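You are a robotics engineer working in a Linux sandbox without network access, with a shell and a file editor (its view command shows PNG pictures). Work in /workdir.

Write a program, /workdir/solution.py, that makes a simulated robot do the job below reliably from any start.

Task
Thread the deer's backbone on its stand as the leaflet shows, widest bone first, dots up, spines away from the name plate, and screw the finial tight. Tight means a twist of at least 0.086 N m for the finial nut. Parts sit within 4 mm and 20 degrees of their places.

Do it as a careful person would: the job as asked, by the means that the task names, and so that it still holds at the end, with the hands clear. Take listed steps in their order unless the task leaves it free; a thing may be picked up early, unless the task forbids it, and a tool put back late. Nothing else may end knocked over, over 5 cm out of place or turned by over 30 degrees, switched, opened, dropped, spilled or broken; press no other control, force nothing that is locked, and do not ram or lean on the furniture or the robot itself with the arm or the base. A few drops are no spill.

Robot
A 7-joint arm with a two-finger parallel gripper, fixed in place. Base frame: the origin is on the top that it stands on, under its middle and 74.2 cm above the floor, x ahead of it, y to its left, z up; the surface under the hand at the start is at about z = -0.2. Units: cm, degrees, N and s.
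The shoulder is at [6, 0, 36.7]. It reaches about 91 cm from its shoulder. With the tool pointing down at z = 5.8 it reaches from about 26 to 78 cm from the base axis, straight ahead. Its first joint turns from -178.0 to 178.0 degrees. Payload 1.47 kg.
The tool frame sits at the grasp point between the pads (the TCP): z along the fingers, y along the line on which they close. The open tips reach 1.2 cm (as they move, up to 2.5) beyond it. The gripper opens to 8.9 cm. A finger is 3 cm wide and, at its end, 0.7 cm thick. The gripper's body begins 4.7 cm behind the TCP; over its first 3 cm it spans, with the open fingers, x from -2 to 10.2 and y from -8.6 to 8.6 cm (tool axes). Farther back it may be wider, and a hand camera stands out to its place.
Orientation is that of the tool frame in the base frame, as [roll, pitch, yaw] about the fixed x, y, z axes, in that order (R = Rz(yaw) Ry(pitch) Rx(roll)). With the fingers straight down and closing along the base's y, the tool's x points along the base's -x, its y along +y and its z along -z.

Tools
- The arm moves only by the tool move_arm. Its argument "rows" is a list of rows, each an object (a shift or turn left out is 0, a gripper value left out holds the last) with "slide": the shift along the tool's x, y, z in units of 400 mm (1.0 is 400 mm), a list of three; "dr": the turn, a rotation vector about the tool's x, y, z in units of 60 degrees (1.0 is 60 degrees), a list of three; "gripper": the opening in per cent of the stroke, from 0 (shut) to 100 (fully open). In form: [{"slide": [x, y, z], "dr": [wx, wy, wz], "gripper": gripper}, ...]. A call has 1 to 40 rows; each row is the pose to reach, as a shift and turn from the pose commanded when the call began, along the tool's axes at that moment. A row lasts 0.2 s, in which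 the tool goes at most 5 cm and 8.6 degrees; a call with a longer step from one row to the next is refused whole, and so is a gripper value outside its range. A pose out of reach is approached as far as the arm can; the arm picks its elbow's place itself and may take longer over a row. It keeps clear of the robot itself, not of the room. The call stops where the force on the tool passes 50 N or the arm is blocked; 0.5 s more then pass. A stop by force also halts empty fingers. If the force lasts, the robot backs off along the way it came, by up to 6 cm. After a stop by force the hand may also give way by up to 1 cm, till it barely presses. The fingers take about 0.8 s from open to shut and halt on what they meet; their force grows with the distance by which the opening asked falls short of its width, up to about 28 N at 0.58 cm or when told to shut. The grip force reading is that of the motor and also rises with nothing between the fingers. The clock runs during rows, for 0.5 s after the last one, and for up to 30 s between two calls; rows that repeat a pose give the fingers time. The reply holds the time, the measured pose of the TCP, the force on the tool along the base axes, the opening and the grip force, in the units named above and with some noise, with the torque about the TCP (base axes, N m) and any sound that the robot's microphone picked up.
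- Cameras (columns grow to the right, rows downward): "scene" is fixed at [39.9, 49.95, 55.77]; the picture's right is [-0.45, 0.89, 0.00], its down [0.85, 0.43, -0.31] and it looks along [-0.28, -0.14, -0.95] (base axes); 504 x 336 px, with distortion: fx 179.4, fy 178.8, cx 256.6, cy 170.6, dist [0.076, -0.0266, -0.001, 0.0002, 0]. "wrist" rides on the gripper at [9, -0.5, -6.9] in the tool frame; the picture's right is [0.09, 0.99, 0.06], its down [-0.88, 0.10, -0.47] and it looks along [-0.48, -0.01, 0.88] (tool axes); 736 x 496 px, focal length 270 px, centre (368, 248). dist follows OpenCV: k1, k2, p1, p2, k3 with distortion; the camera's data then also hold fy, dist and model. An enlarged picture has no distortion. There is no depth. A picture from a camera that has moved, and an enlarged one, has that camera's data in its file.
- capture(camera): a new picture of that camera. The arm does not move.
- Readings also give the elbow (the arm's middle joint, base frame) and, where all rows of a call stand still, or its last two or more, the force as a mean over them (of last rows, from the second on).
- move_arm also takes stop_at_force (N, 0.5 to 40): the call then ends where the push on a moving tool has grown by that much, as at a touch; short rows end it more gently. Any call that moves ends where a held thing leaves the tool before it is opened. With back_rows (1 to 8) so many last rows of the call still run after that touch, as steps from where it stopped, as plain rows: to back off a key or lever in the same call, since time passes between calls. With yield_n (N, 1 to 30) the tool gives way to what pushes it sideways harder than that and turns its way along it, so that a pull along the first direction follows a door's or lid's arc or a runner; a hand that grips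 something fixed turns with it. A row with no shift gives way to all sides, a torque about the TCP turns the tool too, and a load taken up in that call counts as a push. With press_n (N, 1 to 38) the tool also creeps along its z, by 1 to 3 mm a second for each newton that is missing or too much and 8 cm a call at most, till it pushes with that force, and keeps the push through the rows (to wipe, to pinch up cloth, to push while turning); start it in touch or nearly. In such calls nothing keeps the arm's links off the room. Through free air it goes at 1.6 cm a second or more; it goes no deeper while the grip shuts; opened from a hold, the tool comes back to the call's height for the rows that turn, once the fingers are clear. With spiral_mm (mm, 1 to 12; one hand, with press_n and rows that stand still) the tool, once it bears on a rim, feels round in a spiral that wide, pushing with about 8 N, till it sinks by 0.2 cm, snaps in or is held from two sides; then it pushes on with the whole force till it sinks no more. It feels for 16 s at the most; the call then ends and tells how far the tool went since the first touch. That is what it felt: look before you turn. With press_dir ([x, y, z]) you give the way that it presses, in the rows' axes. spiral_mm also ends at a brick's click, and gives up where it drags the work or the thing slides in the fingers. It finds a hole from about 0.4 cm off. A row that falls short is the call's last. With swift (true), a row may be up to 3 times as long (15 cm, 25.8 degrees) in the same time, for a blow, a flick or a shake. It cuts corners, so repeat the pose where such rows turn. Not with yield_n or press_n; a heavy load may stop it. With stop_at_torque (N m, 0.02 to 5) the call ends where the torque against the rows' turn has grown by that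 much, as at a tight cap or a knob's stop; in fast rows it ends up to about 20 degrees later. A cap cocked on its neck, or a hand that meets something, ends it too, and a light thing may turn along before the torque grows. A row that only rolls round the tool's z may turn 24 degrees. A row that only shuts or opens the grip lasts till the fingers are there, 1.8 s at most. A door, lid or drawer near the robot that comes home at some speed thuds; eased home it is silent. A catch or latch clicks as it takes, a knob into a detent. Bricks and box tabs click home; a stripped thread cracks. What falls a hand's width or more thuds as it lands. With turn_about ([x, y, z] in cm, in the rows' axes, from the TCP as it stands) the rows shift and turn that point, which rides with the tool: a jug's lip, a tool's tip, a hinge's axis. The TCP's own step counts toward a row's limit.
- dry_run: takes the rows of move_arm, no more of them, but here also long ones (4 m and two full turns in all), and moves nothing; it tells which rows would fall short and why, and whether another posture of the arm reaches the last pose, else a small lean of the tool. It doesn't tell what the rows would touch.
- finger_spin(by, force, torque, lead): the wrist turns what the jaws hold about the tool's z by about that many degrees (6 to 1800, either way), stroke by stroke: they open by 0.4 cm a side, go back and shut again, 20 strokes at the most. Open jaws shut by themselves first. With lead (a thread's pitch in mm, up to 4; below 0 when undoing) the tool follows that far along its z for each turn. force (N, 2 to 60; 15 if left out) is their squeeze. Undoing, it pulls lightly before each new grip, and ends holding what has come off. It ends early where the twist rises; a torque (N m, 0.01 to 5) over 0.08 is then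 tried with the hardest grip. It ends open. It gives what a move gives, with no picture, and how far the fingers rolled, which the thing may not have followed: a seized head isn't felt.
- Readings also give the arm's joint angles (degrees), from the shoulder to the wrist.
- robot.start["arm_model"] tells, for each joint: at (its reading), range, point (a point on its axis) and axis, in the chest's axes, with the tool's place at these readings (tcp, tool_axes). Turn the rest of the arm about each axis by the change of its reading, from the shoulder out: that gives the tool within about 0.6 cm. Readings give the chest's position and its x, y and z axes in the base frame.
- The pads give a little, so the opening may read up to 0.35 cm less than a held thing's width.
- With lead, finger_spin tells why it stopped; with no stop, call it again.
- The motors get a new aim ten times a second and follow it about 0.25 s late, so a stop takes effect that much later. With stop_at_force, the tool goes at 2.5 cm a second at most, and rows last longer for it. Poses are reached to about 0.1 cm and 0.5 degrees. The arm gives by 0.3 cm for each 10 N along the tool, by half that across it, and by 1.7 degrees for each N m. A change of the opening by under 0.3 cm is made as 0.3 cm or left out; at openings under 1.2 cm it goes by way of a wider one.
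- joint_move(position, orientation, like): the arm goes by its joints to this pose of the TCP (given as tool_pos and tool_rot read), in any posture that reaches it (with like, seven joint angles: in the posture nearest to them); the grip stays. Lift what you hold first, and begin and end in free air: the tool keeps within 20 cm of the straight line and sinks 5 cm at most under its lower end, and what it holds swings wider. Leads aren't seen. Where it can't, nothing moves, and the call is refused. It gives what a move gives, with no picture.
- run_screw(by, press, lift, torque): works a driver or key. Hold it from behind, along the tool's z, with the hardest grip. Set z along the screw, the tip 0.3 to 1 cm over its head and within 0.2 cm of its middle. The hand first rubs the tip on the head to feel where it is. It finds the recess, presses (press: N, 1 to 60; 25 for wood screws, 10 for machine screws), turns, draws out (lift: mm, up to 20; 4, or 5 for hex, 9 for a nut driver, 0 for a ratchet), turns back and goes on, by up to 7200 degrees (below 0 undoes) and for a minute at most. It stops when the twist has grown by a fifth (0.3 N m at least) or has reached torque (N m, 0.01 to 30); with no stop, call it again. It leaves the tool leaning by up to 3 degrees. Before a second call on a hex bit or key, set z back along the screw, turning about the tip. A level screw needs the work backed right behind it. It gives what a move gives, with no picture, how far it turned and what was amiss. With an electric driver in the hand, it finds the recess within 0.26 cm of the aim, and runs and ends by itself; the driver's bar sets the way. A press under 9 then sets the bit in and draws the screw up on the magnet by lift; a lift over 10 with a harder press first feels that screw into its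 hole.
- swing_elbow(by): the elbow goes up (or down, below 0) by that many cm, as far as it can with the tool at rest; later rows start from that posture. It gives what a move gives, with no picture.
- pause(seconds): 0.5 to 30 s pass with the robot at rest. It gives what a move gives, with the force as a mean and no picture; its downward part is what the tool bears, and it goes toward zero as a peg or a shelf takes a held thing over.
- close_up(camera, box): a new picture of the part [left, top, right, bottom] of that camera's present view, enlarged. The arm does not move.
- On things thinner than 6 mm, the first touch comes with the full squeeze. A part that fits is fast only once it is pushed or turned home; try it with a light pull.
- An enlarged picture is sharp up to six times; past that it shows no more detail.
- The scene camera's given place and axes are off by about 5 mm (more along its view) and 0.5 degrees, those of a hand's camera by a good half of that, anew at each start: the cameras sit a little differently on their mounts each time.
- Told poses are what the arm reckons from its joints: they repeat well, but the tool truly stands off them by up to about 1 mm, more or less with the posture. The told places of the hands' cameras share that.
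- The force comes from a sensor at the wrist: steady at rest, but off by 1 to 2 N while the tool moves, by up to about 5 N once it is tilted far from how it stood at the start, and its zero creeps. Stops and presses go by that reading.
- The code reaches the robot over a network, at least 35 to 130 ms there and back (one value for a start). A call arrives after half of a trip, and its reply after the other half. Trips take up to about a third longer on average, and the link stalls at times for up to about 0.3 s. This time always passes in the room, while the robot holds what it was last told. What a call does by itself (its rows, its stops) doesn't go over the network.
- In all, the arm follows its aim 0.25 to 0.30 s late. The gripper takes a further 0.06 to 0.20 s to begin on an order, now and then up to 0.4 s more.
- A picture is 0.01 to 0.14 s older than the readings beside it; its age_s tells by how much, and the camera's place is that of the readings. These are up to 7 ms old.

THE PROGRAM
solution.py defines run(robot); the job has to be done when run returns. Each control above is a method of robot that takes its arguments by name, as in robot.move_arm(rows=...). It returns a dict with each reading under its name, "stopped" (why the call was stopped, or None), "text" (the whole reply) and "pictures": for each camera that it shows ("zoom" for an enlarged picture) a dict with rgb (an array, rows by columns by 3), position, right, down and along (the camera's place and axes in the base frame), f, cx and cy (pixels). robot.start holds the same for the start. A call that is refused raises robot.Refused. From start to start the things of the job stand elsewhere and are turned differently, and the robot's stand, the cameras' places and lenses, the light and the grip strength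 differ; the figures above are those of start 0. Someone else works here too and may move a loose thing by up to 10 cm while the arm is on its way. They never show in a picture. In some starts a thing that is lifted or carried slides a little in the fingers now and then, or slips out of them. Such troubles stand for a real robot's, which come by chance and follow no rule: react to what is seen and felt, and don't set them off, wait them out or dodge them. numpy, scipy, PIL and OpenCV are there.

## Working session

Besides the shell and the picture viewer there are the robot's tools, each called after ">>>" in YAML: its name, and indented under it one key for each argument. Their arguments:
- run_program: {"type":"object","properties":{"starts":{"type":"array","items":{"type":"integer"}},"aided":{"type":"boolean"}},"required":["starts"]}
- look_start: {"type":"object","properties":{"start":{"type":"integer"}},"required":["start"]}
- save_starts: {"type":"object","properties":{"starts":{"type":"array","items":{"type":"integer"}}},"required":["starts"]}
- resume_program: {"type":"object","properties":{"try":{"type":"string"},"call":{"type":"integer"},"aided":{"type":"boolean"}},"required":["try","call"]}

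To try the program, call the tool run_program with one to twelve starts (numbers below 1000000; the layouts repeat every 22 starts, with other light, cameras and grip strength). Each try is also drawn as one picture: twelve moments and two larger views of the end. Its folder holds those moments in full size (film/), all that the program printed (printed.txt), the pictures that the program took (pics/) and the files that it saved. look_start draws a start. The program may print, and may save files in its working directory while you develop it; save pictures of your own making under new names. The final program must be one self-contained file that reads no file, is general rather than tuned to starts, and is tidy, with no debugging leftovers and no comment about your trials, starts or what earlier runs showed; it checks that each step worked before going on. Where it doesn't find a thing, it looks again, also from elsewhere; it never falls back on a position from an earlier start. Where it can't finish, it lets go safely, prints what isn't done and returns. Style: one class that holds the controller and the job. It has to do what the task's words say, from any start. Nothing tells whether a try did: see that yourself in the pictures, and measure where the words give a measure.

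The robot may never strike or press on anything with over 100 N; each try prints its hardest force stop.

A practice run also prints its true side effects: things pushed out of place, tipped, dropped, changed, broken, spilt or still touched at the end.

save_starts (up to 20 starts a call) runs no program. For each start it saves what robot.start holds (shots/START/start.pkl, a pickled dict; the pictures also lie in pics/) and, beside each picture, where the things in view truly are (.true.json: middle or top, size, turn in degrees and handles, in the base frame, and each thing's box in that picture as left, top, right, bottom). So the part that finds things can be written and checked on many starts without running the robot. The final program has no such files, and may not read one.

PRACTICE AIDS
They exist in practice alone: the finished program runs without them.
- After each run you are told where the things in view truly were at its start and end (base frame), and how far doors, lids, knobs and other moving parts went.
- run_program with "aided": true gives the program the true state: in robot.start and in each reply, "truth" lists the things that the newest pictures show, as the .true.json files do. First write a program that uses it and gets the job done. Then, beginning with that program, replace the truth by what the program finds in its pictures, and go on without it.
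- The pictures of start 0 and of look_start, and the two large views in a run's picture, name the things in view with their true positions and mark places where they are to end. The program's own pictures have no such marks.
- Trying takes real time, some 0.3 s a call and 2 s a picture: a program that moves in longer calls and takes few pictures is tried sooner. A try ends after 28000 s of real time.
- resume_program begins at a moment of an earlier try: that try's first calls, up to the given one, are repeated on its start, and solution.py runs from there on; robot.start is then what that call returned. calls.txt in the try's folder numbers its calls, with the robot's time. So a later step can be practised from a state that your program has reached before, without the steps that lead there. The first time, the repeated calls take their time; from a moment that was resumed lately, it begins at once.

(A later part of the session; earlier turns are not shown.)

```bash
        bracket = back > 10.7 - 0.65 * (x - 3.4)
        camera = norm((rod - apply(self.mount, (0, 0, -1.2)))[:, ::2], axis=1) < 2.5
        room = lengths[np.argmax(body | bracket | camera)]
        tips = apply(inv(self.held.in_hand), [(side * FINGER_HALF_WIDTH, 0, FINGER_TIP) for side in (1, -1)])
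        return max(ROD_TIP - room, seat + 0.15 + max(0, 0.1 - tips[:, 2].min() / self.scale))

    def line_up(self):
        """Brings the held part just over the rod's tip; tells whether it is there."""
        if not (self.locate_rod() and self.measure_held()):
            return False
        self.glide(self.threading_pose(ROD_TIP + 3))
        for _ in range(3):
            before = self.held.in_hand
            self.glide(self.threading_pose(ROD_TIP + 0.5))
            if not self.measure_held():
                return False
            if norm((self.held.in_hand - before)[:3, 3]) < 0.1:
                break
        self.settle(self.threading_pose(ROD_TIP + 0.4), 0.025)
        return True

    def thread(self, seat):
        """Leads the held part down the rod and lets it go; tells whether it went on."""
        if not self.line_up():
            return False
        lowest = self.lowest_height(seat)
        went_on = self.glide(self.threading_pose(ROD_SHOULDER + 0.25), 0.12, stop_at_force=3)
        if went_on:
            self.settle(self.threading_pose(ROD_SHOULDER + 0.25))
            went_on = (self.glide(self.threading_pose(ROD_SHOULDER - 0.6), 0.1, stop_at_force=4)
                       and self.glide(self.threading_pose(lowest), 0.4, stop_at_force=5))
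        if went_on:
            self.grip(self.opening + 1.4)
            self.held = None
        self.glide(raised(self.tool, self.on_rod(ROD_TIP)[2, 3] + 5.5 - self.tool[2, 3]), 1.5)
        return went_on

    def is_seated(self, kind, rank, seat):
        """Looks whether such a part lies on the rod at the seat's height."""
        part = Record(kind=kind, rank=rank, pose=self.on_rod(seat))
        for side in (4.5, -4.5):
            self.glide(self.rod_view_pose(side))
            view = self.close_view(self.top_of(part), 4)
            pose = self.match(view, [(part, part.pose)], self.top_of(part), 0.4, 14)[2]
            pose, quality = self.refine([view], part, pose, (X, Y, Z, YAW)[:3 + (kind == "bone")], (0.12, 0.08))
            if quality > 0.5 and abs((pose - part.pose)[2, 3]) < 0.6:
                return True
        return False

    def add(self, kind, rank):
        """Puts the next bone or disc on the stack."""
        seat = COLLAR_TOP + self.stand.load
        for _ in range(4):
            if not self.held:
                self.fetch(kind, rank)
            if self.thread(seat):
                self.is_seated(kind, rank, seat)
                self.stand.load += HEIGHT[kind]
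                return
        raise RuntimeError("it would not go on the rod")

    def screw_finial(self):
        self.fetch("nut", 0)
        self.line_up()
        self.glide(self.threading_pose(ROD_SHOULDER), 0.06, stop_at_force=3)
        for _ in range(5):
            reply = self.read(self.robot.finger_spin(by=1800, force=15, torque=0.11, lead=THREAD_LEAD_MM))
            if reply["stopped"]:
                break
        self.glide(raised(self.tool, 6))

    # ------------------------------------------------------------ the job

    def prepare(self):
        self.glide(raised(self.tool, max(0, 35 - self.tool[2, 3])))
        self.take_stock()
        self.survey(self.all_found, self.stand.pose[:2, 3] if self.stand else self.tool[:2, 3])
        if not self.stand:
            raise RuntimeError("the stand was not found")
        self.calibrate()
        self.find_front()

    def run(self):
        steps = [("finding the kit", self.prepare, ())]
        for rank in range(BONES):
            steps += [(f"felt disc {rank}", self.add, ("disc", 0))] * (rank > 0)
            steps += [(f"bone {rank + 1}", self.add, ("bone", rank))]
        steps += [("the finial", self.screw_finial, ())]
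        for index, (name, step, arguments) in enumerate(steps):
            try:
                step(*arguments)
            except (RuntimeError, self.robot.Refused) as trouble:
                print(f"Stopped at {name}: {trouble}. Not done: {', '.join(each[0] for each in steps[index:])}.")
                return
        print("The backbone is threaded and the finial is tight.")


def run(robot):
    BackboneJob(robot).run()
E
cat > dev.py <<'E'


# ================= development wrapper =================
import time, pickle, traceback, os
np.set_printoptions(precision=2, suppress=True, linewidth=200)
def P(T): return f"{T[:3,3]} yaw {heading_of(T[:2,0]):.1f} tilt {tilt_of(T):.1f}"
class Spy:
    def __init__(s, r): s.r=r; s.start=r.start; s.Refused=r.Refused; s.n=0; s.pic=0; s.truth=r.start.get('truth'); s.clock=0; s.f=open('trace.txt','w')
    def log(s,*a): print(*a,file=s.f); s.f.flush()
    def __getattr__(s, name):
        def call(**kw):
            try: r=getattr(s.r,name)(**kw)
            except s.Refused as e: s.log('   REFUSED',name,{k:v for k,v in kw.items() if k!='rows'},e); raise
            s.n+=1; s.truth=r.get('truth',s.truth); s.clock=r.get('clock',s.clock)
            if r.get('pictures'): s.pic+=1
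            if name not in('capture','close_up'):
                known=('clock','tool_pos','tool_rot','contact_force','torque','grip_width','grip_force','joint angles','elbow','joints allow','chest')
                extra=[l for l in r['text'].split('\n') if not l.startswith(known)]
                s.log(f"   #{s.n} t{r.get('clock')} {name}",len(kw.get('rows',[])) or '',{k:v for k,v in kw.items() if k not in('rows','position','orientation','like')} or '',r.get('tool_pos'),'F',r.get('contact_force'),'Tz',r.get('torque',[0]*3)[2],'w',r.get('grip_width'),*(['q',np.round(r['joint angles']).astype(int)] if name=='joint_move' else []),'STOP '+str(r['stopped']) if r.get('stopped') else '',extra or '')
            return r
        return call
class Dev(BackboneJob):
    k=0
    def log(s,*a): s.robot.log(*a)
    def view_of(s,p):
        v=super().view_of(p); v.n=s.robot.n; v.pic=s.robot.pic
        with open('views.pkl','ab') as f: pickle.dump(dict(n=v.n,pic=v.pic,tool=v.tool,f=v.f,centre=v.centre,opening=v.opening,mount=s.mount,told=s.told_mount,scale=s.scale,table=s.table,stand=s.stand and (s.stand.pose,s.stand.load),held=s.held and (s.held.kind,s.held.rank,s.held.in_hand)),f)
        return v
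    def refine(s,views,part,pose,free,*a,**k):
        out,q=super().refine(views,part,pose,free,*a,**k)
        s.log(f'  refine {part.kind} pic{[v.pic for v in views]} q{q:.2f}',P(out),'d',(out-pose)[:3,3])
        if DRAW:
          for v in views:
            im=np.clip(v.image[...,::-1]*1.2,0,255).astype(np.uint8).copy()
            for p in s.trace(v,part,out,False)[1]: cv2.circle(im,tuple(int(a) for a in np.round(p*8)),10,(255,0,255),-1,cv2.LINE_AA,3)
            cv2.putText(im,f'q{q:.2f}',(600,30),0,1,(0,255,255),2); cv2.imwrite(f'o{v.pic:03d}_{part.kind}.jpg',im)
        return out,q
    def match(s,view,guesses,anchor,*a):
        r=super().match(view,guesses,anchor,*a); s.log(f'  match {r[1].kind} pic{view.pic} score {r[0]:.2f}',r[2][:3,3]); return r
    def spot(s):
        r=super().spot(); s.log('spot pic',s.lens.pic,[(k,p[:2].round().tolist()) for k,p in r],'leaflet',s.leaflet is not None and P(s.leaflet))
        cv2.imwrite('map.png',np.uint8(np.dstack([s.paper,s.mat,s.paper&~s.mat]))[::-1]*255); return r
    def adjust(s,x):
        r=super().adjust(x); e=inv(s.told_mount)@s.mount; s.log('adjust',r,len(x),'mount',e[:3,3],turn_of(e),'scale %.4f table %.3f'%(s.scale,s.table))
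        for p in s.loose+[s.stand]: s.log('    ',p.kind,p.rank,P(p.pose))
        return r
    def measure_held(s,*a):
        r=super().measure_held(*a); s.log('held',r,s.held and (s.held.in_hand[:3,3].round(3).tolist(),'axis',np.degrees(s.held.in_hand[:2,2]))); return r
def wrap(name):
    def f(s,*a,**k):
        d=lambda x:(f'{x.kind}{getattr(x,"rank","")} '+(P(x.pose) if hasattr(x,'pose') else '') if isinstance(x,Record) and hasattr(x,'kind') else f'[{len(x)}]' if isinstance(x,list) else P(x) if isinstance(x,np.ndarray) and x.shape==(4,4) else '' if callable(x) or isinstance(x,Record) else str(x))
        if name not in QUIET: s.log('>',name,*map(d,a))
        t=time.time(); r=getattr(BackboneJob,name)(s,*a,**k); s.log('<',name,d(r),'(%.1fs)'%(time.time()-t)); return r
    setattr(Dev,name,f)
QUIET='inspect rank_grips lowest_height sees_name_plate is_seated locate_rod'.split()
for n in QUIET+'survey calibrate find_front pick fetch thread add screw_finial relay put_down find_stand rest recover'.split():
    if hasattr(BackboneJob,n): wrap(n)
DRAW=True
def run(robot):
    t=time.time(); spy=Spy(robot)
    try: Dev(spy).run()
    except Exception: print(traceback.format_exc()[-900:])
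    print('real %.0f s'%(time.time()-t))
E
cat core.py dev.py > solution.py; python3 -c "import solution"
```

```text
/dev/vda        252G  1.6G   80G   2% /
```

>>> run_program:
  starts: [14]

```text
start 14: the program ran to its end; ended at 124 s after 110 calls; force stops 0; side effects: bb board is still touched; bb disc3 is still touched; picture: runs/007_start14/film.png
truly, at the start (base frame, cm): red-dotted vertebra middle [73.4, 18.0, 0.5], turned 64.0 degrees; felt disc middle [36.9, -15.8, 1.4], turned -139.0 degrees; orange-dotted vertebra middle [16.9, -19.7, 0.5], turned -55.0 degrees; felt disc middle [33.3, -18.9, 1.4], turned -139.0 degrees; yellow-dotted vertebra middle [35.5, 14.5, 0.5], turned 89.0 degrees; felt disc middle [29.7, -22.1, 1.4], turned -139.0 degrees; green-dotted vertebra middle [60.6, 36.2, 0.5], turned 16.0 degrees; felt disc middle [26.0, -25.3, 1.4], turned -139.0 degrees; blue-dotted vertebra middle [49.1, 20.8, 0.5], turned -138.0 degrees; felt disc middle [22.4, -28.5, 1.4], turned -139.0 degrees; purple-dotted vertebra middle [61.1, 10.4, 0.5], turned 111.0 degrees; finial nut middle [37.3, -4.8, 0.6], turned 47.0 degrees; backbone stand middle [43.6, 3.1, 8.0], turned -143.0 degrees
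truly, at the end (base frame, cm): red-dotted vertebra middle [44.5, 2.0, 3.3], turned -143.0 degrees; felt disc middle [40.1, 12.3, 17.3], turned -7.0 degrees; orange-dotted vertebra middle [16.9, -19.7, 0.5], turned -55.0 degrees; felt disc middle [43.4, 9.0, 18.7], turned -39.0 degrees; yellow-dotted vertebra middle [35.5, 14.5, 0.5], turned 89.0 degrees; felt disc middle [46.6, 5.7, 20.1], turned -25.0 degrees; green-dotted vertebra middle [60.6, 36.2, 0.5], turned 16.0 degrees; felt disc middle [49.8, 2.4, 22.0], turned -57.0 degrees; blue-dotted vertebra middle [49.1, 20.8, 0.5], turned -138.0 degrees; felt disc middle [53.1, -0.9, 22.9], turned -4.0 degrees; purple-dotted vertebra middle [61.1, 10.4, 0.5], turned 111.0 degrees; finial nut middle [37.3, -4.8, 0.6], turned 47.0 degrees; disc board middle [46.7, 5.3, 19.6], turned -46.0 degrees; backbone stand middle [43.6, 3.0, 8.0], turned -143.0 degrees; backbone leaflet middle [57.5, -19.3, 12.3], turned -147.0 degrees
Stopped at felt disc 1: it would not go on the rod. Not done: felt disc 1, bone 2, felt disc 2, bone 3, felt disc 3, bone 4, felt disc 4, bone 5, felt disc 5, bone 6, the finial.
real 175 s
```

```bash
cd /workdir/runs/007_start14; cut -c1-210 trace.txt | grep -v "match" | awk 'NR<8 || /adjust/{p=1} p' | tail -n +1 | sed -n '1,6p;/adjust/,$p' | head -130; ls *.jpg | tr '\n' ' '
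```

```text
   #2 t1.5 move_arm 4  [34.79, 30.48, 35.03] F [0.3, 0.3, 0.0] Tz 0.0 w 8.89  
spot pic 2 [('bone', [48.0, 21.0]), ('bone', [60.0, 34.0]), ('bone', [36.0, 14.0]), ('bone', [74.0, 18.0]), ('bone', [98.0, 36.0]), ('bone', [60.0, 10.0]), ('bone', [104.0, 29.0]), ('bone', [27.0, 44.0]), ('sta
  refine bone pic[3] q0.95 [49.56 20.35 -3.29] yaw -138.3 tilt 0.0 d [ 1.55 -0.73 -2.79]
< inspect bone4 [48.   21.01 -0.5 ] yaw -138.3 tilt 0.0 (1.3s)
  refine bone pic[4] q0.81 [60.62 34.44 -0.42] yaw 15.5 tilt 0.0 d [-0.02 -0.06  0.08]
< inspect bone3 [60.69 34.44 -0.5 ] yaw 15.5 tilt 0.0 (0.8s)
adjust True 6 mount [0.43 0.17 0.45] [-0.11  0.09 -0.08] scale 0.9278 table -0.373
     bone 4 [48.39 21.54 -0.37] yaw -138.3 tilt 0.0
     bone 3 [60.9  34.92 -0.37] yaw 15.5 tilt 0.0
     bone 2 [36.75 14.38 -0.37] yaw 88.6 tilt 0.0
     bone 5 [62.02 10.61 -0.37] yaw 110.9 tilt 0.0
     nut 0 [37.23 -4.89 -0.37] yaw 0.0 tilt 0.0
     bone 0 [74.67 17.33 -0.37] yaw 63.5 tilt 0.0
     bone 1 [ 15.85 -20.35  -0.37] yaw -55.1 tilt 0.0
     disc 0 [ 33.3  -18.89   1.22] yaw 0.0 tilt 0.0
     disc 0 [ 29.65 -22.05   1.22] yaw 0.0 tilt 0.0
     disc 0 [ 26.01 -25.21   1.22] yaw 0.0 tilt 0.0
     disc 0 [ 22.37 -28.37   1.22] yaw 0.0 tilt 0.0
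     disc 0 [ 36.94 -15.73   1.22] yaw 0.0 tilt 0.0
     stand 0 [43.61  2.95 -0.37] yaw 37.1 tilt 0.0
< calibrate None (18.8s)
> find_front
   #50 t46.6 joint_move   [36.74, 11.09, 26.26] F [0.1, 0.6, 0.0] Tz 0.0 w 8.89 q [  20  -23    0  151    0   53 -107]  
  refine stand pic[36] q0.91 [43.64  2.85 -0.62] yaw 37.1 tilt 0.0 d [ 0.04 -0.1  -0.24]
< inspect stand0 [43.55  2.98 -0.37] yaw 37.1 tilt 0.0 (0.9s)
< sees_name_plate True (0.9s)
< find_front None (4.1s)
> add bone 0
> fetch bone 0
< rank_grips [1] (0.0s)
> pick bone0 [74.67 17.33 -0.37] yaw 63.5 tilt 0.0 [1]
   #52 t48.7 move_arm 2  [36.76, 11.11, 26.34] F [-0.1, 0.3, -0.1] Tz 0.0 w 2.23  ['mean force: [0.08, 0.51, -0.08]']
   #53 t52.4 joint_move   [70.84, 19.18, 7.38] F [0.2, 0.2, -0.1] Tz 0.01 w 2.23 q [17 60 -1 67  1 53 43]  
   #54 t53.5 pause  {'seconds': 0.5} [70.82, 19.21, 7.41] F [0.1, 0.5, -0.2] Tz 0.0 w 2.23  ['mean force: [0.08, 0.49, -0.24]']
  refine bone pic[37] q0.88 [74.59 17.41 -0.43] yaw 63.6 tilt 0.0 d [ 0.04  0.01 -0.05]
< inspect bone0 [74.6  17.4  -0.37] yaw 63.6 tilt 0.0 (0.7s)
   #56 t54.9 move_arm 2  [70.7, 19.39, 4.9] F [0.1, 0.2, -0.3] Tz 0.01 w 2.23  
   #57 t57.2 move_arm 8 {'stop_at_force': 6} [70.73, 19.35, 2.47] F [0.1, 0.2, 0.1] Tz 0.01 w 2.23  
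   #58 t58.8 move_arm 2  [70.73, 19.35, 2.48] F [0.0, 0.7, 0.1] Tz 0.01 w 0.36  ['mean force: [-0.07, 0.45, 0.05]']
   #59 t60.6 move_arm 6  [70.73, 19.27, 7.4] F [0.1, 0.8, -0.3] Tz 0.01 w 0.36  
  refine bone pic[38] q0.93 [74.58 17.38  4.47] yaw 63.4 tilt 0.0 d [-0.06  0.02 -0.07]
held True ([4.279, 0.03, 2.921], 'axis', array([0.08, 0.31]))
< pick True (9.1s)
< fetch None (9.1s)
> thread 2.8
   #61 t64.8 joint_move   [50.15, 1.67, 23.79] F [0.0, 0.8, 0.0] Tz 0.0 w 0.36 q [  -1    2    3  131    0   48 -125]  
  refine stand pic[39] q0.93 [43.55  3.02 -0.58] yaw 37.1 tilt 0.0 d [-0.01  0.04 -0.2 ]
< inspect stand0 [43.56  3.06 -0.37] yaw 37.1 tilt 0.0 (1.0s)
   #64 t66.9 move_arm 5  [42.97, -3.61, 23.82] F [0.6, 0.4, -0.1] Tz 0.01 w 0.36  
  refine tip pic[40, 41] q0.83 [43.57  3.07 -0.33] yaw -142.9 tilt 0.0 d [-0.02  0.    0.04]
< locate_rod True (7.0s)
  refine bone pic[42] q0.93 [40.41 -0.17 20.93] yaw -143.2 tilt 0.0 d [ 0. -0. -0.]
held True ([4.274, 0.03, 2.925], 'axis', array([0.15, 0.16]))
   #67 t68.4 move_arm 3  [46.19, -0.37, 22.12] F [0.0, 0.4, -0.1] Tz 0.0 w 0.36  
   #68 t69.4 move_arm 2  [46.05, -0.33, 19.72] F [0.1, 0.3, 0.1] Tz 0.0 w 0.36  
  refine bone pic[43] q0.91 [43.48  3.08 16.77] yaw -142.6 tilt 0.0 d [-0.    0.01  0.01]
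held True ([4.283, 0.032, 2.919], 'axis', array([-0.02,  0.08]))
   #70 t70.6 move_arm 2  [46.17, -0.34, 19.71] F [-0.2, 0.1, 0.0] Tz 0.0 w 0.36  
   #71 t71.6 move_arm 2  [46.15, -0.34, 19.57] F [-0.3, 0.7, -0.4] Tz 0.01 w 0.36  
   #72 t72.7 move_arm 2  [46.16, -0.4, 19.7] F [-0.2, 0.1, -0.3] Tz 0.01 w 0.36  
   #73 t73.8 move_arm 2  [46.16, -0.39, 19.69] F [0.0, -0.1, -0.5] Tz 0.01 w 0.36  
   #74 t74.8 move_arm 2  [46.05, -0.38, 19.69] F [0.1, 0.3, -0.2] Tz 0.0 w 0.36  
< lowest_height 3.8999999999999986 (0.0s)
   #75 t78.0 move_arm 13 {'stop_at_force': 3} [46.13, -0.32, 18.26] F [0.1, 0.2, -0.2] Tz 0.0 w 0.36  
   #76 t79.0 move_arm 2  [46.14, -0.32, 18.28] F [0.2, 0.2, -0.2] Tz 0.0 w 0.36  
   #77 t80.0 move_arm 2  [46.11, -0.43, 18.36] F [0.3, 0.2, -0.6] Tz 0.0 w 0.36  
   #78 t81.1 move_arm 2  [46.14, -0.3, 18.35] F [0.2, 0.4, -0.3] Tz 0.0 w 0.36  
   #79 t82.1 move_arm 2  [46.03, -0.43, 18.35] F [0.2, 0.5, 0.1] Tz 0.0 w 0.36  
   #80 t83.1 move_arm 2  [46.11, -0.31, 18.21] F [0.0, 0.2, -0.3] Tz 0.0 w 0.36  
   #81 t85.3 move_arm 8 {'stop_at_force': 4} [46.15, -0.39, 17.63] F [0.0, 0.6, -0.1] Tz -0.01 w 0.36  
   #82 t92.0 move_arm 30 {'stop_at_force': 5} [46.14, -0.29, 6.13] F [0.4, 0.2, 0.0] Tz 0.0 w 0.36  
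   #83 t93.2 move_arm 2  [46.14, -0.29, 6.13] F [0.1, 0.4, 0.2] Tz 0.01 w 1.8  ['mean force: [0.17, 0.19, 0.18]']
   #84 t96.2 move_arm 12  [46.14, -0.37, 21.93] F [0.1, 0.2, -0.1] Tz 0.0 w 1.8  
< thread True (30.2s)
   #85 t97.5 move_arm 3  [50.16, 1.75, 23.81] F [0.3, 0.6, 0.0] Tz 0.0 w 1.8  
  refine bone pic[44] q0.84 [43.57  3.08  2.35] yaw -142.8 tilt 0.0 d [0.01 0.01 0.09]
< is_seated True (1.4s)
< add None (40.7s)
> add disc 0
> fetch disc 0
< rank_grips [34] (0.2s)
> pick disc0 [ 26.01 -25.21   1.22] yaw 0.0 tilt 0.0 [34]
   #87 t99.2 move_arm 2  [50.17, 1.76, 23.8] F [0.4, 0.6, 0.1] Tz 0.01 w 4.21  ['mean force: [0.06, 0.5, 0.07]']
   #88 t101.5 joint_move   [24.92, -26.2, 14.03] F [0.9, 0.3, -0.1] Tz 0.02 w 4.21 q [ -33    1  -31  152   34   40 -138]  
   #89 t102.9 joint_move   [25.02, -26.16, 8.41] F [0.8, 0.6, -0.1] Tz 0.0 w 4.21 q [ -62   13    0  150   44   31 -147]  
   #90 t104.0 pause  {'seconds': 0.5} [25.01, -26.17, 8.43] F [0.7, 0.6, -0.2] Tz -0.01 w 4.21  ['mean force: [0.66, 0.53, -0.09]']
  refine disc pic[45] q0.83 [ 25.98 -25.27   1.08] yaw 0.0 tilt 0.0 d [-0.02 -0.06 -0.12]
< inspect disc0 [ 26.01 -25.25   1.2 ] yaw 0.0 tilt 0.0 (0.7s)
   #92 t105.3 move_arm 3  [25.03, -26.23, 5.83] F [0.9, 0.9, -0.1] Tz -0.01 w 4.21  
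   #93 t107.6 move_arm 8 {'stop_at_force': 6} [25.08, -26.23, 3.46] F [0.5, 0.7, 0.3] Tz -0.02 w 4.21  
   #94 t108.6 move_arm 2  [24.96, -26.24, 3.34] F [0.5, 0.5, 0.1] Tz -0.01 w 4.21  
   #95 t109.6 move_arm 2  [25.08, -26.23, 3.36] F [0.8, 0.9, -0.3] Tz -0.01 w 4.21  
   #96 t110.7 move_arm 2  [24.96, -26.22, 3.42] F [0.7, 0.9, 0.0] Tz -0.01 w 4.21  
   #97 t111.7 move_arm 2  [25.08, -26.23, 3.43] F [1.1, 0.5, -0.1] Tz 0.02 w 4.21  
   #98 t112.7 move_arm 2  [24.97, -26.24, 3.33] F [1.1, 0.1, -0.5] Tz 0.03 w 4.21  
   #99 t114.1 move_arm 2  [24.98, -26.25, 3.33] F [0.9, 0.2, -0.3] Tz 0.01 w 2.56  ['mean force: [1.03, 0.27, -0.32]']
   #100 t116.1 move_arm 7  [24.97, -26.25, 8.37] F [1.0, 0.7, -0.7] Tz 0.0 w 2.56  
  refine disc pic[46] q0.60 [ 25.79 -25.32   6.23] yaw 0.1 tilt 6.4 d [ 0.04 -0.03  0.02]
held True ([0.317, -0.042, 2.393], 'axis', array([26.73,  3.64]))
< pick True (27.4s)
< fetch None (27.6s)
> thread 4.699999999999999
   #102 t117.4 joint_move   [24.97, -26.17, 13.95] F [0.7, 0.4, -1.0] Tz 0.0 w 2.56 q [ -61    1   -3  152   34   40 -138]  
   #103 t119.6 joint_move   [50.19, 1.88, 23.85] F [0.2, 0.3, -0.5] Tz 0.0 w 2.56 q [ -24    2   27  131   -1   47 -124]  
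  refine stand pic[47] q0.31 [43.34  4.66 -1.14] yaw 55.7 tilt 0.0 d [-0.12 -0.21 -0.76]
< inspect None (1.1s)
< locate_rod False (25.5s)
< thread False (25.5s)
> thread 4.699999999999999
   #105 t121.1 joint_move   [50.18, 1.83, 23.84] F [0.0, 0.1, -0.7] Tz 0.0 w 2.56 q [ -24    2   27  131   -1   47 -124]  
  refine stand pic[48] q0.32 [43.11  4.56 -1.02] yaw 54.9 tilt 0.0 d [-0.14 -0.17 -0.65]
< inspect None (0.9s)
< locate_rod False (13.8s)
< thread False (13.8s)
> thread 4.699999999999999
   #107 t122.6 joint_move   [50.18, 1.83, 23.84] F [0.1, 0.1, -0.8] Tz 0.0 w 2.52 q [ -24    2   27  131   -1   47 -124]  
  refine stand pic[49] q0.34 [42.89  4.23 -1.6 ] yaw 54.6 tilt 0.0 d [-0.26 -0.17 -1.23]
< inspect None (1.1s)
< locate_rod False (6.1s)
< thread False (6.1s)
> thread 4.699999999999999
   #109 t124.2 joint_move   [50.18, 1.83, 23.84] F [0.1, 0.1, -0.8] Tz 0.0 w 2.52 q [ -24    2   27  131   -1   47 -124]  
  refine stand pic[50] q0.39 [42.61  4.3  -1.14] yaw 55.1 tilt 0.0 d [-0.25 -0.17 -0.77]
< inspect None (1.8s)
< locate_rod False (13.1s)
< thread False (13.1s)
o003_bone.jpg o004_bone.jpg o005_bone.jpg o006_bone.jpg o007_bone.jpg o008_stand.jpg o009_disc.jpg o010_disc.jpg o011_disc.jpg o012_disc.jpg o013_disc.jpg o014_disc.jpg o015_nut.jpg o016_nut.jpg o017_nut.jpg o019_bone.jpg o020_bone.jpg o021_bone.jpg o022_disc.jpg o023_disc.jpg o024_disc.jpg o025_disc.jpg o026_disc.jpg o027_disc.jpg o028_disc.jpg o029_disc.jpg o030_bone.jpg o031_bone.jpg o032_bone.jpg o033_bone.jpg o034_bone.jpg o035_bone.jpg o036_stand.jpg o037_bone.jpg o038_bone.jpg o039_stand.jpg o040_tip.jpg o041_tip.jpg o042_bone.jpg o043_bone.jpg o044_bone.jpg o045_disc.jpg o046_disc.jpg o047_stand.jpg o048_stand.jpg o049_stand.jpg o050_stand.jpg 
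```

```bash
cd /workdir && ls && wc -l core.py dev.py && sed -n 1,420p core.py
```

```text
c1.py
core.py
dev.py
f1.py
f2.py
fit0.py
g1.py
keep
layouts.pkl
m.py
m2.py
ortho.py
pics
runs
shots
solution.py
start0
tile.py
v
xlib.py
 1006 core.py
   63 dev.py
 1069 total
"""Threads the deer's backbone on its stand and screws the finial tight.

Units are cm, degrees and N. A pose is a 4 x 4 matrix. A part's frame has its origin in the middle
of its underside and z along its hole. A bone's y points along its spine, the stand's y away from
its name plate. The shapes below are nominal: the kit's scale is measured at each start.

An outline has a row for each point on an edge: position, tangent, and 1 if the picture is known to
be brighter on the tangent's left, -1 if darker, else 0.
"""
from functools import lru_cache
from itertools import product
from types import SimpleNamespace as Record

import cv2
import numpy as np
from numpy.linalg import inv, norm
from scipy.optimize import least_squares
from scipy.spatial.transform import Rotation

BONES = 6
HEIGHT = {"bone": 1.9, "disc": 0.5, "nut": 2.2, "stand": 2.0}
RADIUS = {"bone": 5.6, "disc": 1.5, "nut": 1.25, "stand": 8.2}
PEG_SEAT = 1.7
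COLLAR_TOP, ROD_SHOULDER, ROD_TIP = 2.8, 16.7, 18.0
THREAD_LEAD_MM = 0.7
TIGHT_NM = 0.086

STROKE = 8.88
FINGER_TIP = 2.5
FINGER_HALF_WIDTH = 1.5
SHOULDER = np.array([6.0, 0.0])

CELL = 0.25
GROUND = np.stack(np.meshgrid(np.arange(-30, 110, CELL), np.arange(-95, 95, CELL)), axis=-1)
X, Y, Z, ROLL, PITCH, YAW = range(6)


# ---------------------------------------------------------------- geometry

def frame(at=(0, 0, 0), turn=(0, 0, 0)):
    """The pose with this origin and rotation vector."""
    pose = np.eye(4)
    pose[:3, :3] = cv2.Rodrigues(np.radians(np.asarray(turn, float)))[0]
    pose[:3, 3] = at
    return pose


def hand_frame(at, heading, lean=0):
    """Fingers down and camera side toward the heading; a lean swings the fingers that way."""
    return frame(at, (0, 0, heading)) @ frame(turn=(0, -lean, 0)) @ frame(turn=(180, 0, 0))


def raised(pose, by):
    return frame((0, 0, by)) @ pose


def apply(pose, points):
    return np.asarray(points) @ pose[:3, :3].T + pose[:3, 3]


def turn_of(pose):
    return Rotation.from_matrix(pose[:3, :3]).as_rotvec(degrees=True)


def heading_of(vector):
    return np.degrees(np.arctan2(vector[1], vector[0]))


def toward(heading):
    return np.array([np.cos(np.radians(heading)), np.sin(np.radians(heading))])


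def tilt_of(pose):
    return np.degrees(np.arccos(np.clip(pose[2, 2], -1, 1)))


def apart(a, b):
    """The level distance between two poses."""
    return norm(a[:2, 3] - b[:2, 3])


def box_distance(points, low, high):
    beyond = np.maximum(np.subtract(low, points), np.subtract(points, high))
    return norm(np.maximum(beyond, 0), axis=-1) + np.minimum(beyond.max(axis=-1), 0)


def pillar_distance(points, at, radius, top):
    beyond = np.c_[norm(points[:, :2] - at, axis=1) - radius, points[:, 2] - top]
    return norm(np.maximum(beyond, 0), axis=1) + np.minimum(beyond.max(axis=1), 0)


# ---------------------------------------------------------------- shapes of the kit

def circle(centre, radius, count, sign=0):
    angle = (np.arange(count) + 0.5) * 2 * np.pi / count
    cos, sin, zero = np.cos(angle), np.sin(angle), np.zeros(count)
    return np.c_[centre + radius * np.c_[cos, sin, zero], -sin, cos, zero, zero + sign]


def path(corners, spacing, sign=0):
    corners = np.asarray(corners, float)
    legs = np.diff(corners, axis=0)
    ends = np.r_[0, np.cumsum(norm(legs, axis=1))]
    along = np.arange(spacing / 2, ends[-1], spacing)
    leg = np.searchsorted(ends, along) - 1
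    tangent = legs[leg] / norm(legs[leg], axis=1)[:, None]
    return np.c_[corners[leg] + tangent * (along - ends[leg])[:, None], tangent, 0 * along + sign]


def rectangle(x, y, z):
    return np.array([(x, -y, z), (x, y, z), (-x, y, z), (-x, -y, z), (x, -y, z)])


def lathe(profile, at=(0, 0), count=48):
    """Points on a turned shape with these (radius, height) steps."""
    return np.vstack([circle((*at, z), radius, count)[:, :3] for radius, z in profile])


def silhouette(points, eye, spacing, sign=0):
    """The outline of a convex shape as seen from the eye."""
    rays = points - eye
    along = rays.mean(axis=0) / norm(rays.mean(axis=0))
    right = np.cross(along, np.eye(3)[np.argmin(abs(along))])
    flat = np.c_[rays @ right, rays @ np.cross(right, along)] / (rays @ along)[:, None]
    hull = cv2.convexHull(np.float32(1000 * flat), returnPoints=False).ravel()
    return path(points[np.r_[hull, hull[0]]], spacing, sign)


def facing(rim, eye):
    """The part of a rim round the z axis that is turned to the eye."""
    return rim[rim[:, :2] @ eye[:2] > (rim[:, :2] ** 2).sum(axis=1)]


def wing(rank, side, z):
    widest = np.array([(1.62, -.57), (3.32, -.9), (5.31, -1.77), (5.53, -1.1), (3.9, .18), (1.57, .74)])
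    narrowest = np.array([(1.63, -.6), (2.15, -1.05), (2.86, -1.6), (3.06, -1.05), (2.5, -.1), (1.58, .62)])
    corners = widest + (narrowest - widest) * rank / (BONES - 1)
    return np.c_[corners * (side, 1), np.full(len(corners), z)][::side]


def spine(rank, z):
    end = 4.63 - 0.14 * rank
    return [(0.2, 2.8, z), (0.2, end, z), (-0.2, end, z), (-0.2, 2.8, z)]


BONE_DOTS = np.vstack([circle((side * 2.26, -0.1, 1.267), 0.48, 14) for side in (1, -1)])
BONE_FACE = np.vstack([circle((0, 0, 1.9), 1.654, 48, 1), path(rectangle(0.394, 0.247, 1.817), 0.13, -1),
                       *(circle((side * 1.061, 2.215, 1.642), 0.37, 10, 1) for side in (1, -1))])
DISC_SOLID = lathe([(1.5, 0), (1.5, 0.25), (1.5, 0.5)])
NUT_SOLID = lathe([(0.8, 0), (1.25, 0.3), (1.25, 0.65), (1.25, 1.0), (1.25, 1.4), (0.85, 1.95), (0.25, 2.2)])
BASE_SOLID = np.vstack([lathe([(0.25, 0.2), (0.25, 1.75), (0.18, 1.93), (0.01, 2.0)], corner[:2], 12)
                        for corner in rectangle(6.25, 4.75, 0)[:4]])
ROD_SOLID = np.vstack([rectangle(0.345, 0.195, z)[:4] for z in (COLLAR_TOP, ROD_SHOULDER)])
STUD_SOLID = lathe([(0.2, ROD_SHOULDER), (0.2, ROD_TIP - 0.17), (0.1, ROD_TIP)])


@lru_cache(None)
def bone_limbs(rank):
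    return np.vstack([path(corners, 0.3, 1) for corners in (wing(rank, 1, 1.1), wing(rank, -1, 1.1), spine(rank, 1.45))])


@lru_cache(None)
def solid_of(kind, rank):
    """Points on a part's surface."""
    if kind != "bone":
        return DISC_SOLID if kind == "disc" else NUT_SOLID
    levels = np.linspace(0.3, 1.6, 7)
    body = lathe([(1.65, 0), (1.65, 0.15), (1.65, 0.3), (1.4, 0.95), (1.65, 1.6), (1.65, 1.75), (1.65, 1.9)])
    posts = [lathe([(0.37, z) for z in levels], (side * 1.06, 2.2), 12) for side in (1, -1)]
    edges = [spine(rank, z) for z in levels] + [wing(rank, side, z) for side in (1, -1) for z in (0.75, 1, 1.2)]
    edges += [[(1.2, 1.2, z), (1.2, 2.3, z), (0, 2.95, z), (-1.2, 2.3, z), (-1.2, 1.2, z)] for z in (0.75, 1.2)]
    return np.vstack([body, *posts, *(path(corners, 0.15)[:, :3] for corners in edges)])


def outline_of(part, eye, sharp):
    """A thing's edges as seen from the eye; with sharp, those alone that serve for exact measuring."""
    if part.kind == "bone":
        return np.vstack([BONE_FACE, BONE_DOTS] + ([] if sharp else [bone_limbs(part.rank)]))
    if part.kind == "disc":
        return np.vstack([silhouette(DISC_SOLID, eye, 0.2), facing(circle((0, 0, 0.5), 1.5, 48), eye),
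                          circle((0, 0, 0.5), 0.48, 16)])
    if part.kind == "nut":
        return np.vstack([silhouette(NUT_SOLID, eye, 0.12), facing(circle((0, 0, 1.4), 1.25, 64), eye)])
    if part.kind == "stand":
        base = silhouette(BASE_SOLID, eye, 0.4)
        return base if part.load else np.vstack([base, circle((0, 0, 2.73), 1.98, 40, 1)])
    stud, rod = silhouette(STUD_SOLID, eye, 0.06), silhouette(ROD_SOLID, eye, 0.12)
    bare = max(COLLAR_TOP + part.load + 0.1, ROD_SHOULDER - 2.5)
    return np.vstack([stud[stud[:, 2] > ROD_SHOULDER + 0.05], rod[rod[:, 2] > bare], circle((0, 0, ROD_TIP), 0.1, 8)])


# ---------------------------------------------------------------- picture helpers

def sample(image, pixels):
    pixels = np.float32(pixels)
    return cv2.remap(image, pixels[..., 0], pixels[..., 1], cv2.INTER_LINEAR, borderMode=cv2.BORDER_REPLICATE)


def edge_maps(image, bins):
    """For each direction, how clearly the picture gets darker that way; then the same for any change."""
    logs = np.log(cv2.GaussianBlur(image, (0, 0), 0.7) + 12)
    across, down = (cv2.Sobel(logs, cv2.CV_32F, *order) / 8 for order in ((1, 0), (0, 1)))
    total = np.sqrt((across ** 2 + down ** 2).sum(axis=2)) + 1e-6
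    signed, unsigned = [], []
    for index in range(bins):
        cos, sin = np.float32(toward(index * 360 / bins))
        slope = cos * across + sin * down
        size = norm(slope, axis=2)
        unsigned.append(size / (size + 0.04) * (size / total) ** 6)
        signed.append(unsigned[-1] * (slope.sum(axis=2) < 0))
    return np.array([(each + cv2.dilate(each, np.ones((3, 3)))) / 2 for each in signed + unsigned])


def ring_mean(mask, inner, outer):
    """For each ground cell, the mean of the mask between two distances from it."""
    steps = np.arange(-round(outer / CELL), round(outer / CELL) + 1) * CELL
    distance = np.hypot(*np.meshgrid(steps, steps))
    kernel = np.float32((distance >= inner) & (distance <= outer))
    return cv2.filter2D(np.float32(mask), -1, kernel / kernel.sum())


def peaks(score, least, spacing, most):
    """The ground places of the highest separate scores."""
    score, found = score.copy(), []
    while len(found) < most and score.max() > least:
        row, column = np.unravel_index(score.argmax(), score.shape)
        found.append(GROUND[row, column])
        cv2.circle(score, (int(column), int(row)), int(spacing / CELL), 0, -1)
    return found


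class BackboneJob:
    """The arm's controller and the job. A step that cannot be done raises RuntimeError."""

    def __init__(self, robot):
        self.robot = robot
        start = robot.start
        self.read(start)
        chest = frame(start["chest position"])
        chest[:3, :3] = np.transpose(start["chest axes"])
        model = start["arm_model"]
        tool = frame(model["tcp"])
        tool[:3, :3] = np.transpose(model["tool_axes"])
        self.arm = Record(angles=np.array(model["at"]), limits=np.array(model["range"]), tool=chest @ tool,
                          points=apply(chest, model["point"]), axes=np.array(model["axis"]) @ chest[:3, :3].T)
        self.told_mount = inv(self.tool) @ self.camera_pose(robot.capture(camera="wrist")["pictures"]["wrist"])
        self.mount = self.told_mount
        self.table = -0.5
        self.scale = 1.0
        self.calibrated = False
        self.mat = np.zeros(GROUND.shape[:2], bool)
        self.paper = np.zeros(GROUND.shape[:2], bool)
        self.leaflet = None
        self.stand = None
        self.loose = []
        self.held = None

    # ------------------------------------------------------------ kinematics and room

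    def forward(self, angles):
        """The tool's pose, and a point on each joint's axis and its direction."""
        pose, points, axes = np.eye(4), [], []
        for point, axis, change in zip(self.arm.points, self.arm.axes, angles - self.arm.angles):
            points.append(apply(pose, point))
            axes.append(pose[:3, :3] @ axis)
            joint = frame(turn=axis * change)
            joint[:3, 3] = point - joint[:3, :3] @ point
            pose = pose @ joint
        return pose @ self.arm.tool, np.array(points), np.array(axes)

    def posture(self, goal, like=None):
        """Joint angles for a tool pose with the elbow up and away from the limits, or None."""
        low, high = (self.arm.limits + (5, -5)).T
        low[3] = 27
        if like is None:
            like = np.array([heading_of(apply(goal, (0, 0, -25))[:2] - SHOULDER), 20, 0, 110, 0, 50, 0])
            rest = inv(self.forward(like)[0]) @ goal
            like[6] = heading_of((rest[0, 0] + rest[1, 1], rest[1, 0] - rest[0, 1]))
        angles = np.clip(like, low, high)
        ease = np.array([1, 1, 0.15, 1, 1, 1, 1])
        for _ in range(35):
            pose, points, axes = self.forward(angles)
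            error = np.r_[(goal - pose)[:3, 3] / 30, np.radians(turn_of(goal @ inv(pose)))]
            if abs(error).max() < 5e-4:
                return angles if abs(axes[3, 2]) < 0.55 and abs(angles[0]) < 135 else None
            jacobian = np.vstack([np.cross(axes, pose[:3, 3] - points).T / 30, axes.T])
            weights = ease
            for _ in range(2):
                weighted = jacobian * weights
                step = weights * (weighted.T @ np.linalg.solve(weighted @ weighted.T + 1e-4 * np.eye(6), error))
                weights = ease * ~((angles <= low) & (step < 0) | (angles >= high) & (step > 0))
            angles = np.clip(angles + np.degrees(step) * min(1, 0.35 / abs(step).max()), low, high)
        return None

    def spheres(self, angles, opening):
        """Centres and radii of spheres round the forearm, the hand and what it holds."""
        tool, joints, _ = self.forward(angles)
        hand = [(-3.8, 0, -9.8, 2.8), (5.5, 0, -10.5, 1), (0, 0, -16, 4.8), (0, 0, -21, 4.3), (0, 0, -26, 4.6),
                (*apply(self.mount, (0, 0, -1.2)), 2.2)]
        for side in (1, -1):
            pad = side * (opening / 2 + 0.35)
            hand += [(1.2, pad, 2.2, 0.35), (-1.2, pad, 2.2, 0.35), (0, pad + side * 0.2, 0, 1.6),
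                     (0, side * (3.7 + 0.37 * opening), -4, 1.7), (0, side * 2.6, -7, 3.1), (0, side * 1.4, -11.5, 3.7)]
        hand = np.array(hand)
        if self.held:
            surface = solid_of(self.held.kind, self.held.rank)[::12] * self.scale
            hand = np.vstack([hand, np.c_[apply(self.held.in_hand, surface), np.full(len(surface), 0.3)]])
        forearm = joints[5] + np.outer((0, 0.25, 0.5), joints[3] - joints[5])
        return np.vstack([apply(tool, hand[:, :3]), forearm]), np.r_[hand[:, 3], 6, 6, 6.5]

    def clearance(self, angles, opening, target=None):
        """The gap between the hand and all that is known in the room, bar the target."""
        centres, radii = self.spheres(angles, opening)
        gaps = [np.where(radii > 1.65, centres[:, 2] - self.table, np.inf),
                box_distance(centres, (-14, -13.2, 6.5), (13.2, 21.6, 10)),
                pillar_distance(centres, SHOULDER, 5.5, 42), pillar_distance(centres, (-11, 17), 4, 200)]
        if self.leaflet is not None:
            local = apply(inv(self.leaflet), centres)
            gaps.append(np.maximum(box_distance(local, (-24, 0, -9), (24, 21, 29)), local @ (0, -0.91, 0.41)))
        if self.stand and self.stand is not target:
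            local = apply(inv(self.stand.pose), centres) / self.scale
            gaps.append(self.scale * box_distance(local, (-6.5, -5, -9), (6.5, 5, COLLAR_TOP)))
            gaps.append(self.scale * box_distance(local, (-5.5, -2, -9), (5.5, 4.7, COLLAR_TOP + self.stand.load)))
            gaps.append(self.scale * pillar_distance(local, (0, 0), 0.8, ROD_TIP))
        for part in self.loose:
            if part is not target and norm(centres - part.pose[:3, 3], axis=1).min() < 16:
                surface = apply(part.pose, solid_of(part.kind, part.rank)[::5] * self.scale)
                gaps.append(norm(centres[:, None] - surface, axis=2).min(axis=1) + 0.7)
        return (np.min(gaps, axis=0) - radii).min()

    # ------------------------------------------------------------ moving

    def read(self, reply):
        self.tool = frame(reply["tool_pos"])
        self.tool[:3, :3] = Rotation.from_euler("xyz", reply["tool_rot"], degrees=True).as_matrix()
        self.angles = np.array(reply["joint angles"])
        self.opening = reply["grip_width"]
        self.force = np.array(reply["contact_force"])
        return reply

    def glide(self, goal, step=2.5, **stops):
        """Goes straight to the goal by so many cm a row; tells whether nothing stopped it."""
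        change = inv(self.tool) @ goal
        shift, turn = change[:3, 3], turn_of(change)
        count = int(min(38, max(norm(shift) / step, norm(turn) / 8))) + 1
        rows = [{"slide": (shift * share / 40).tolist(), "dr": (turn * share / 60).tolist()}
                for share in np.r_[np.arange(1, count + 1) / count, 1]]
        return not self.read(self.robot.move_arm(rows=rows, **stops))["stopped"]

    def settle(self, goal, within=0.03):
        """Trims the pose till the fingertips, or the held part, are this close to where they belong."""
        point = self.held.in_hand[:3, 3] if self.held else (0, 0, FINGER_TIP)
        for _ in range(5):
            miss = apply(goal, point) - apply(self.tool, point)
            askew = norm(turn_of(inv(self.tool) @ goal)) > 0.45
            if norm(miss) < within and not askew:
                return
            self.glide(goal if askew else frame(miss) @ self.tool)

    def grip(self, opening):
        row = {"gripper": float(np.clip(100 * opening / STROKE, 0, 100))}
        self.read(self.robot.move_arm(rows=[row, row]))

    def route_clearance(self, route):
        gaps = []
        for start, end in zip([self.angles] + route, route):
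            count = 3 + int(max(abs(end - start)[:4].max() / 3, abs(end - start).max() / 10))
            gaps += [self.clearance(angles, self.opening) for angles in np.linspace(start, end, count)[1:]]
        return min(gaps)

    def waypoint(self, pose, like, height):
        """A posture above the pose, at an easy distance from the shoulder."""
        out = pose[:2, 3] - SHOULDER
        above = pose.copy()
        above[:3, 3] = *(SHOULDER + out / norm(out) * np.clip(norm(out), 28, 62)), max(height, pose[2, 3])
        upright = hand_frame(above[:3, 3], heading_of(np.cross((0, 0, 1), pose[:3, 1])))
        found = self.posture(above, like)
        return self.posture(upright, like) if found is None else found

    def travel(self, goal, angles=None):
        """Goes to the goal by the joints, over whatever is in the way; tells whether it got there."""
        angles = self.posture(goal) if angles is None else angles
        if angles is None:
            return False
        wanted = min(3.0, 0.8 * min(self.clearance(end, self.opening) for end in (self.angles, angles)))
        routes = [[angles]]
        for height in (14, 26, 37):
            leave, arrive = self.waypoint(self.tool, self.angles, height), self.waypoint(goal, angles, height)
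            routes += [via + [angles] for via in ([leave], [arrive], [leave, arrive])
                       if all(each is not None for each in via)]
        best, most = None, min(0.5, wanted - 0.5)
        for route in routes:
            gap = self.route_clearance(route)
            if gap > most:
                best, most = route, gap
            if gap >= wanted:
                break
        return best is not None and all(self.swing(each) for each in best)

    def swing(self, angles):
        pose = self.forward(angles)[0]
        orientation = Rotation.from_matrix(pose[:3, :3]).as_euler("xyz", degrees=True)
        try:
            reply = self.robot.joint_move(position=pose[:3, 3].tolist(), orientation=orientation.tolist(),
                                          like=angles.tolist())
        except self.robot.Refused:
            return False
        return not self.read(reply)["stopped"]

    def visit(self, goal, gap=2.5):
        """Travels to a pose for looking, if it is within reach and well clear of everything."""
        angles = self.posture(goal)
        return angles is not None and self.clearance(angles, self.opening) > gap and self.travel(goal, angles)

    # ------------------------------------------------------------ pictures

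    @staticmethod
    def camera_pose(picture):
        pose = frame(picture["position"])
        pose[:3, :3] = np.column_stack([picture["right"], picture["down"], picture["along"]])
```

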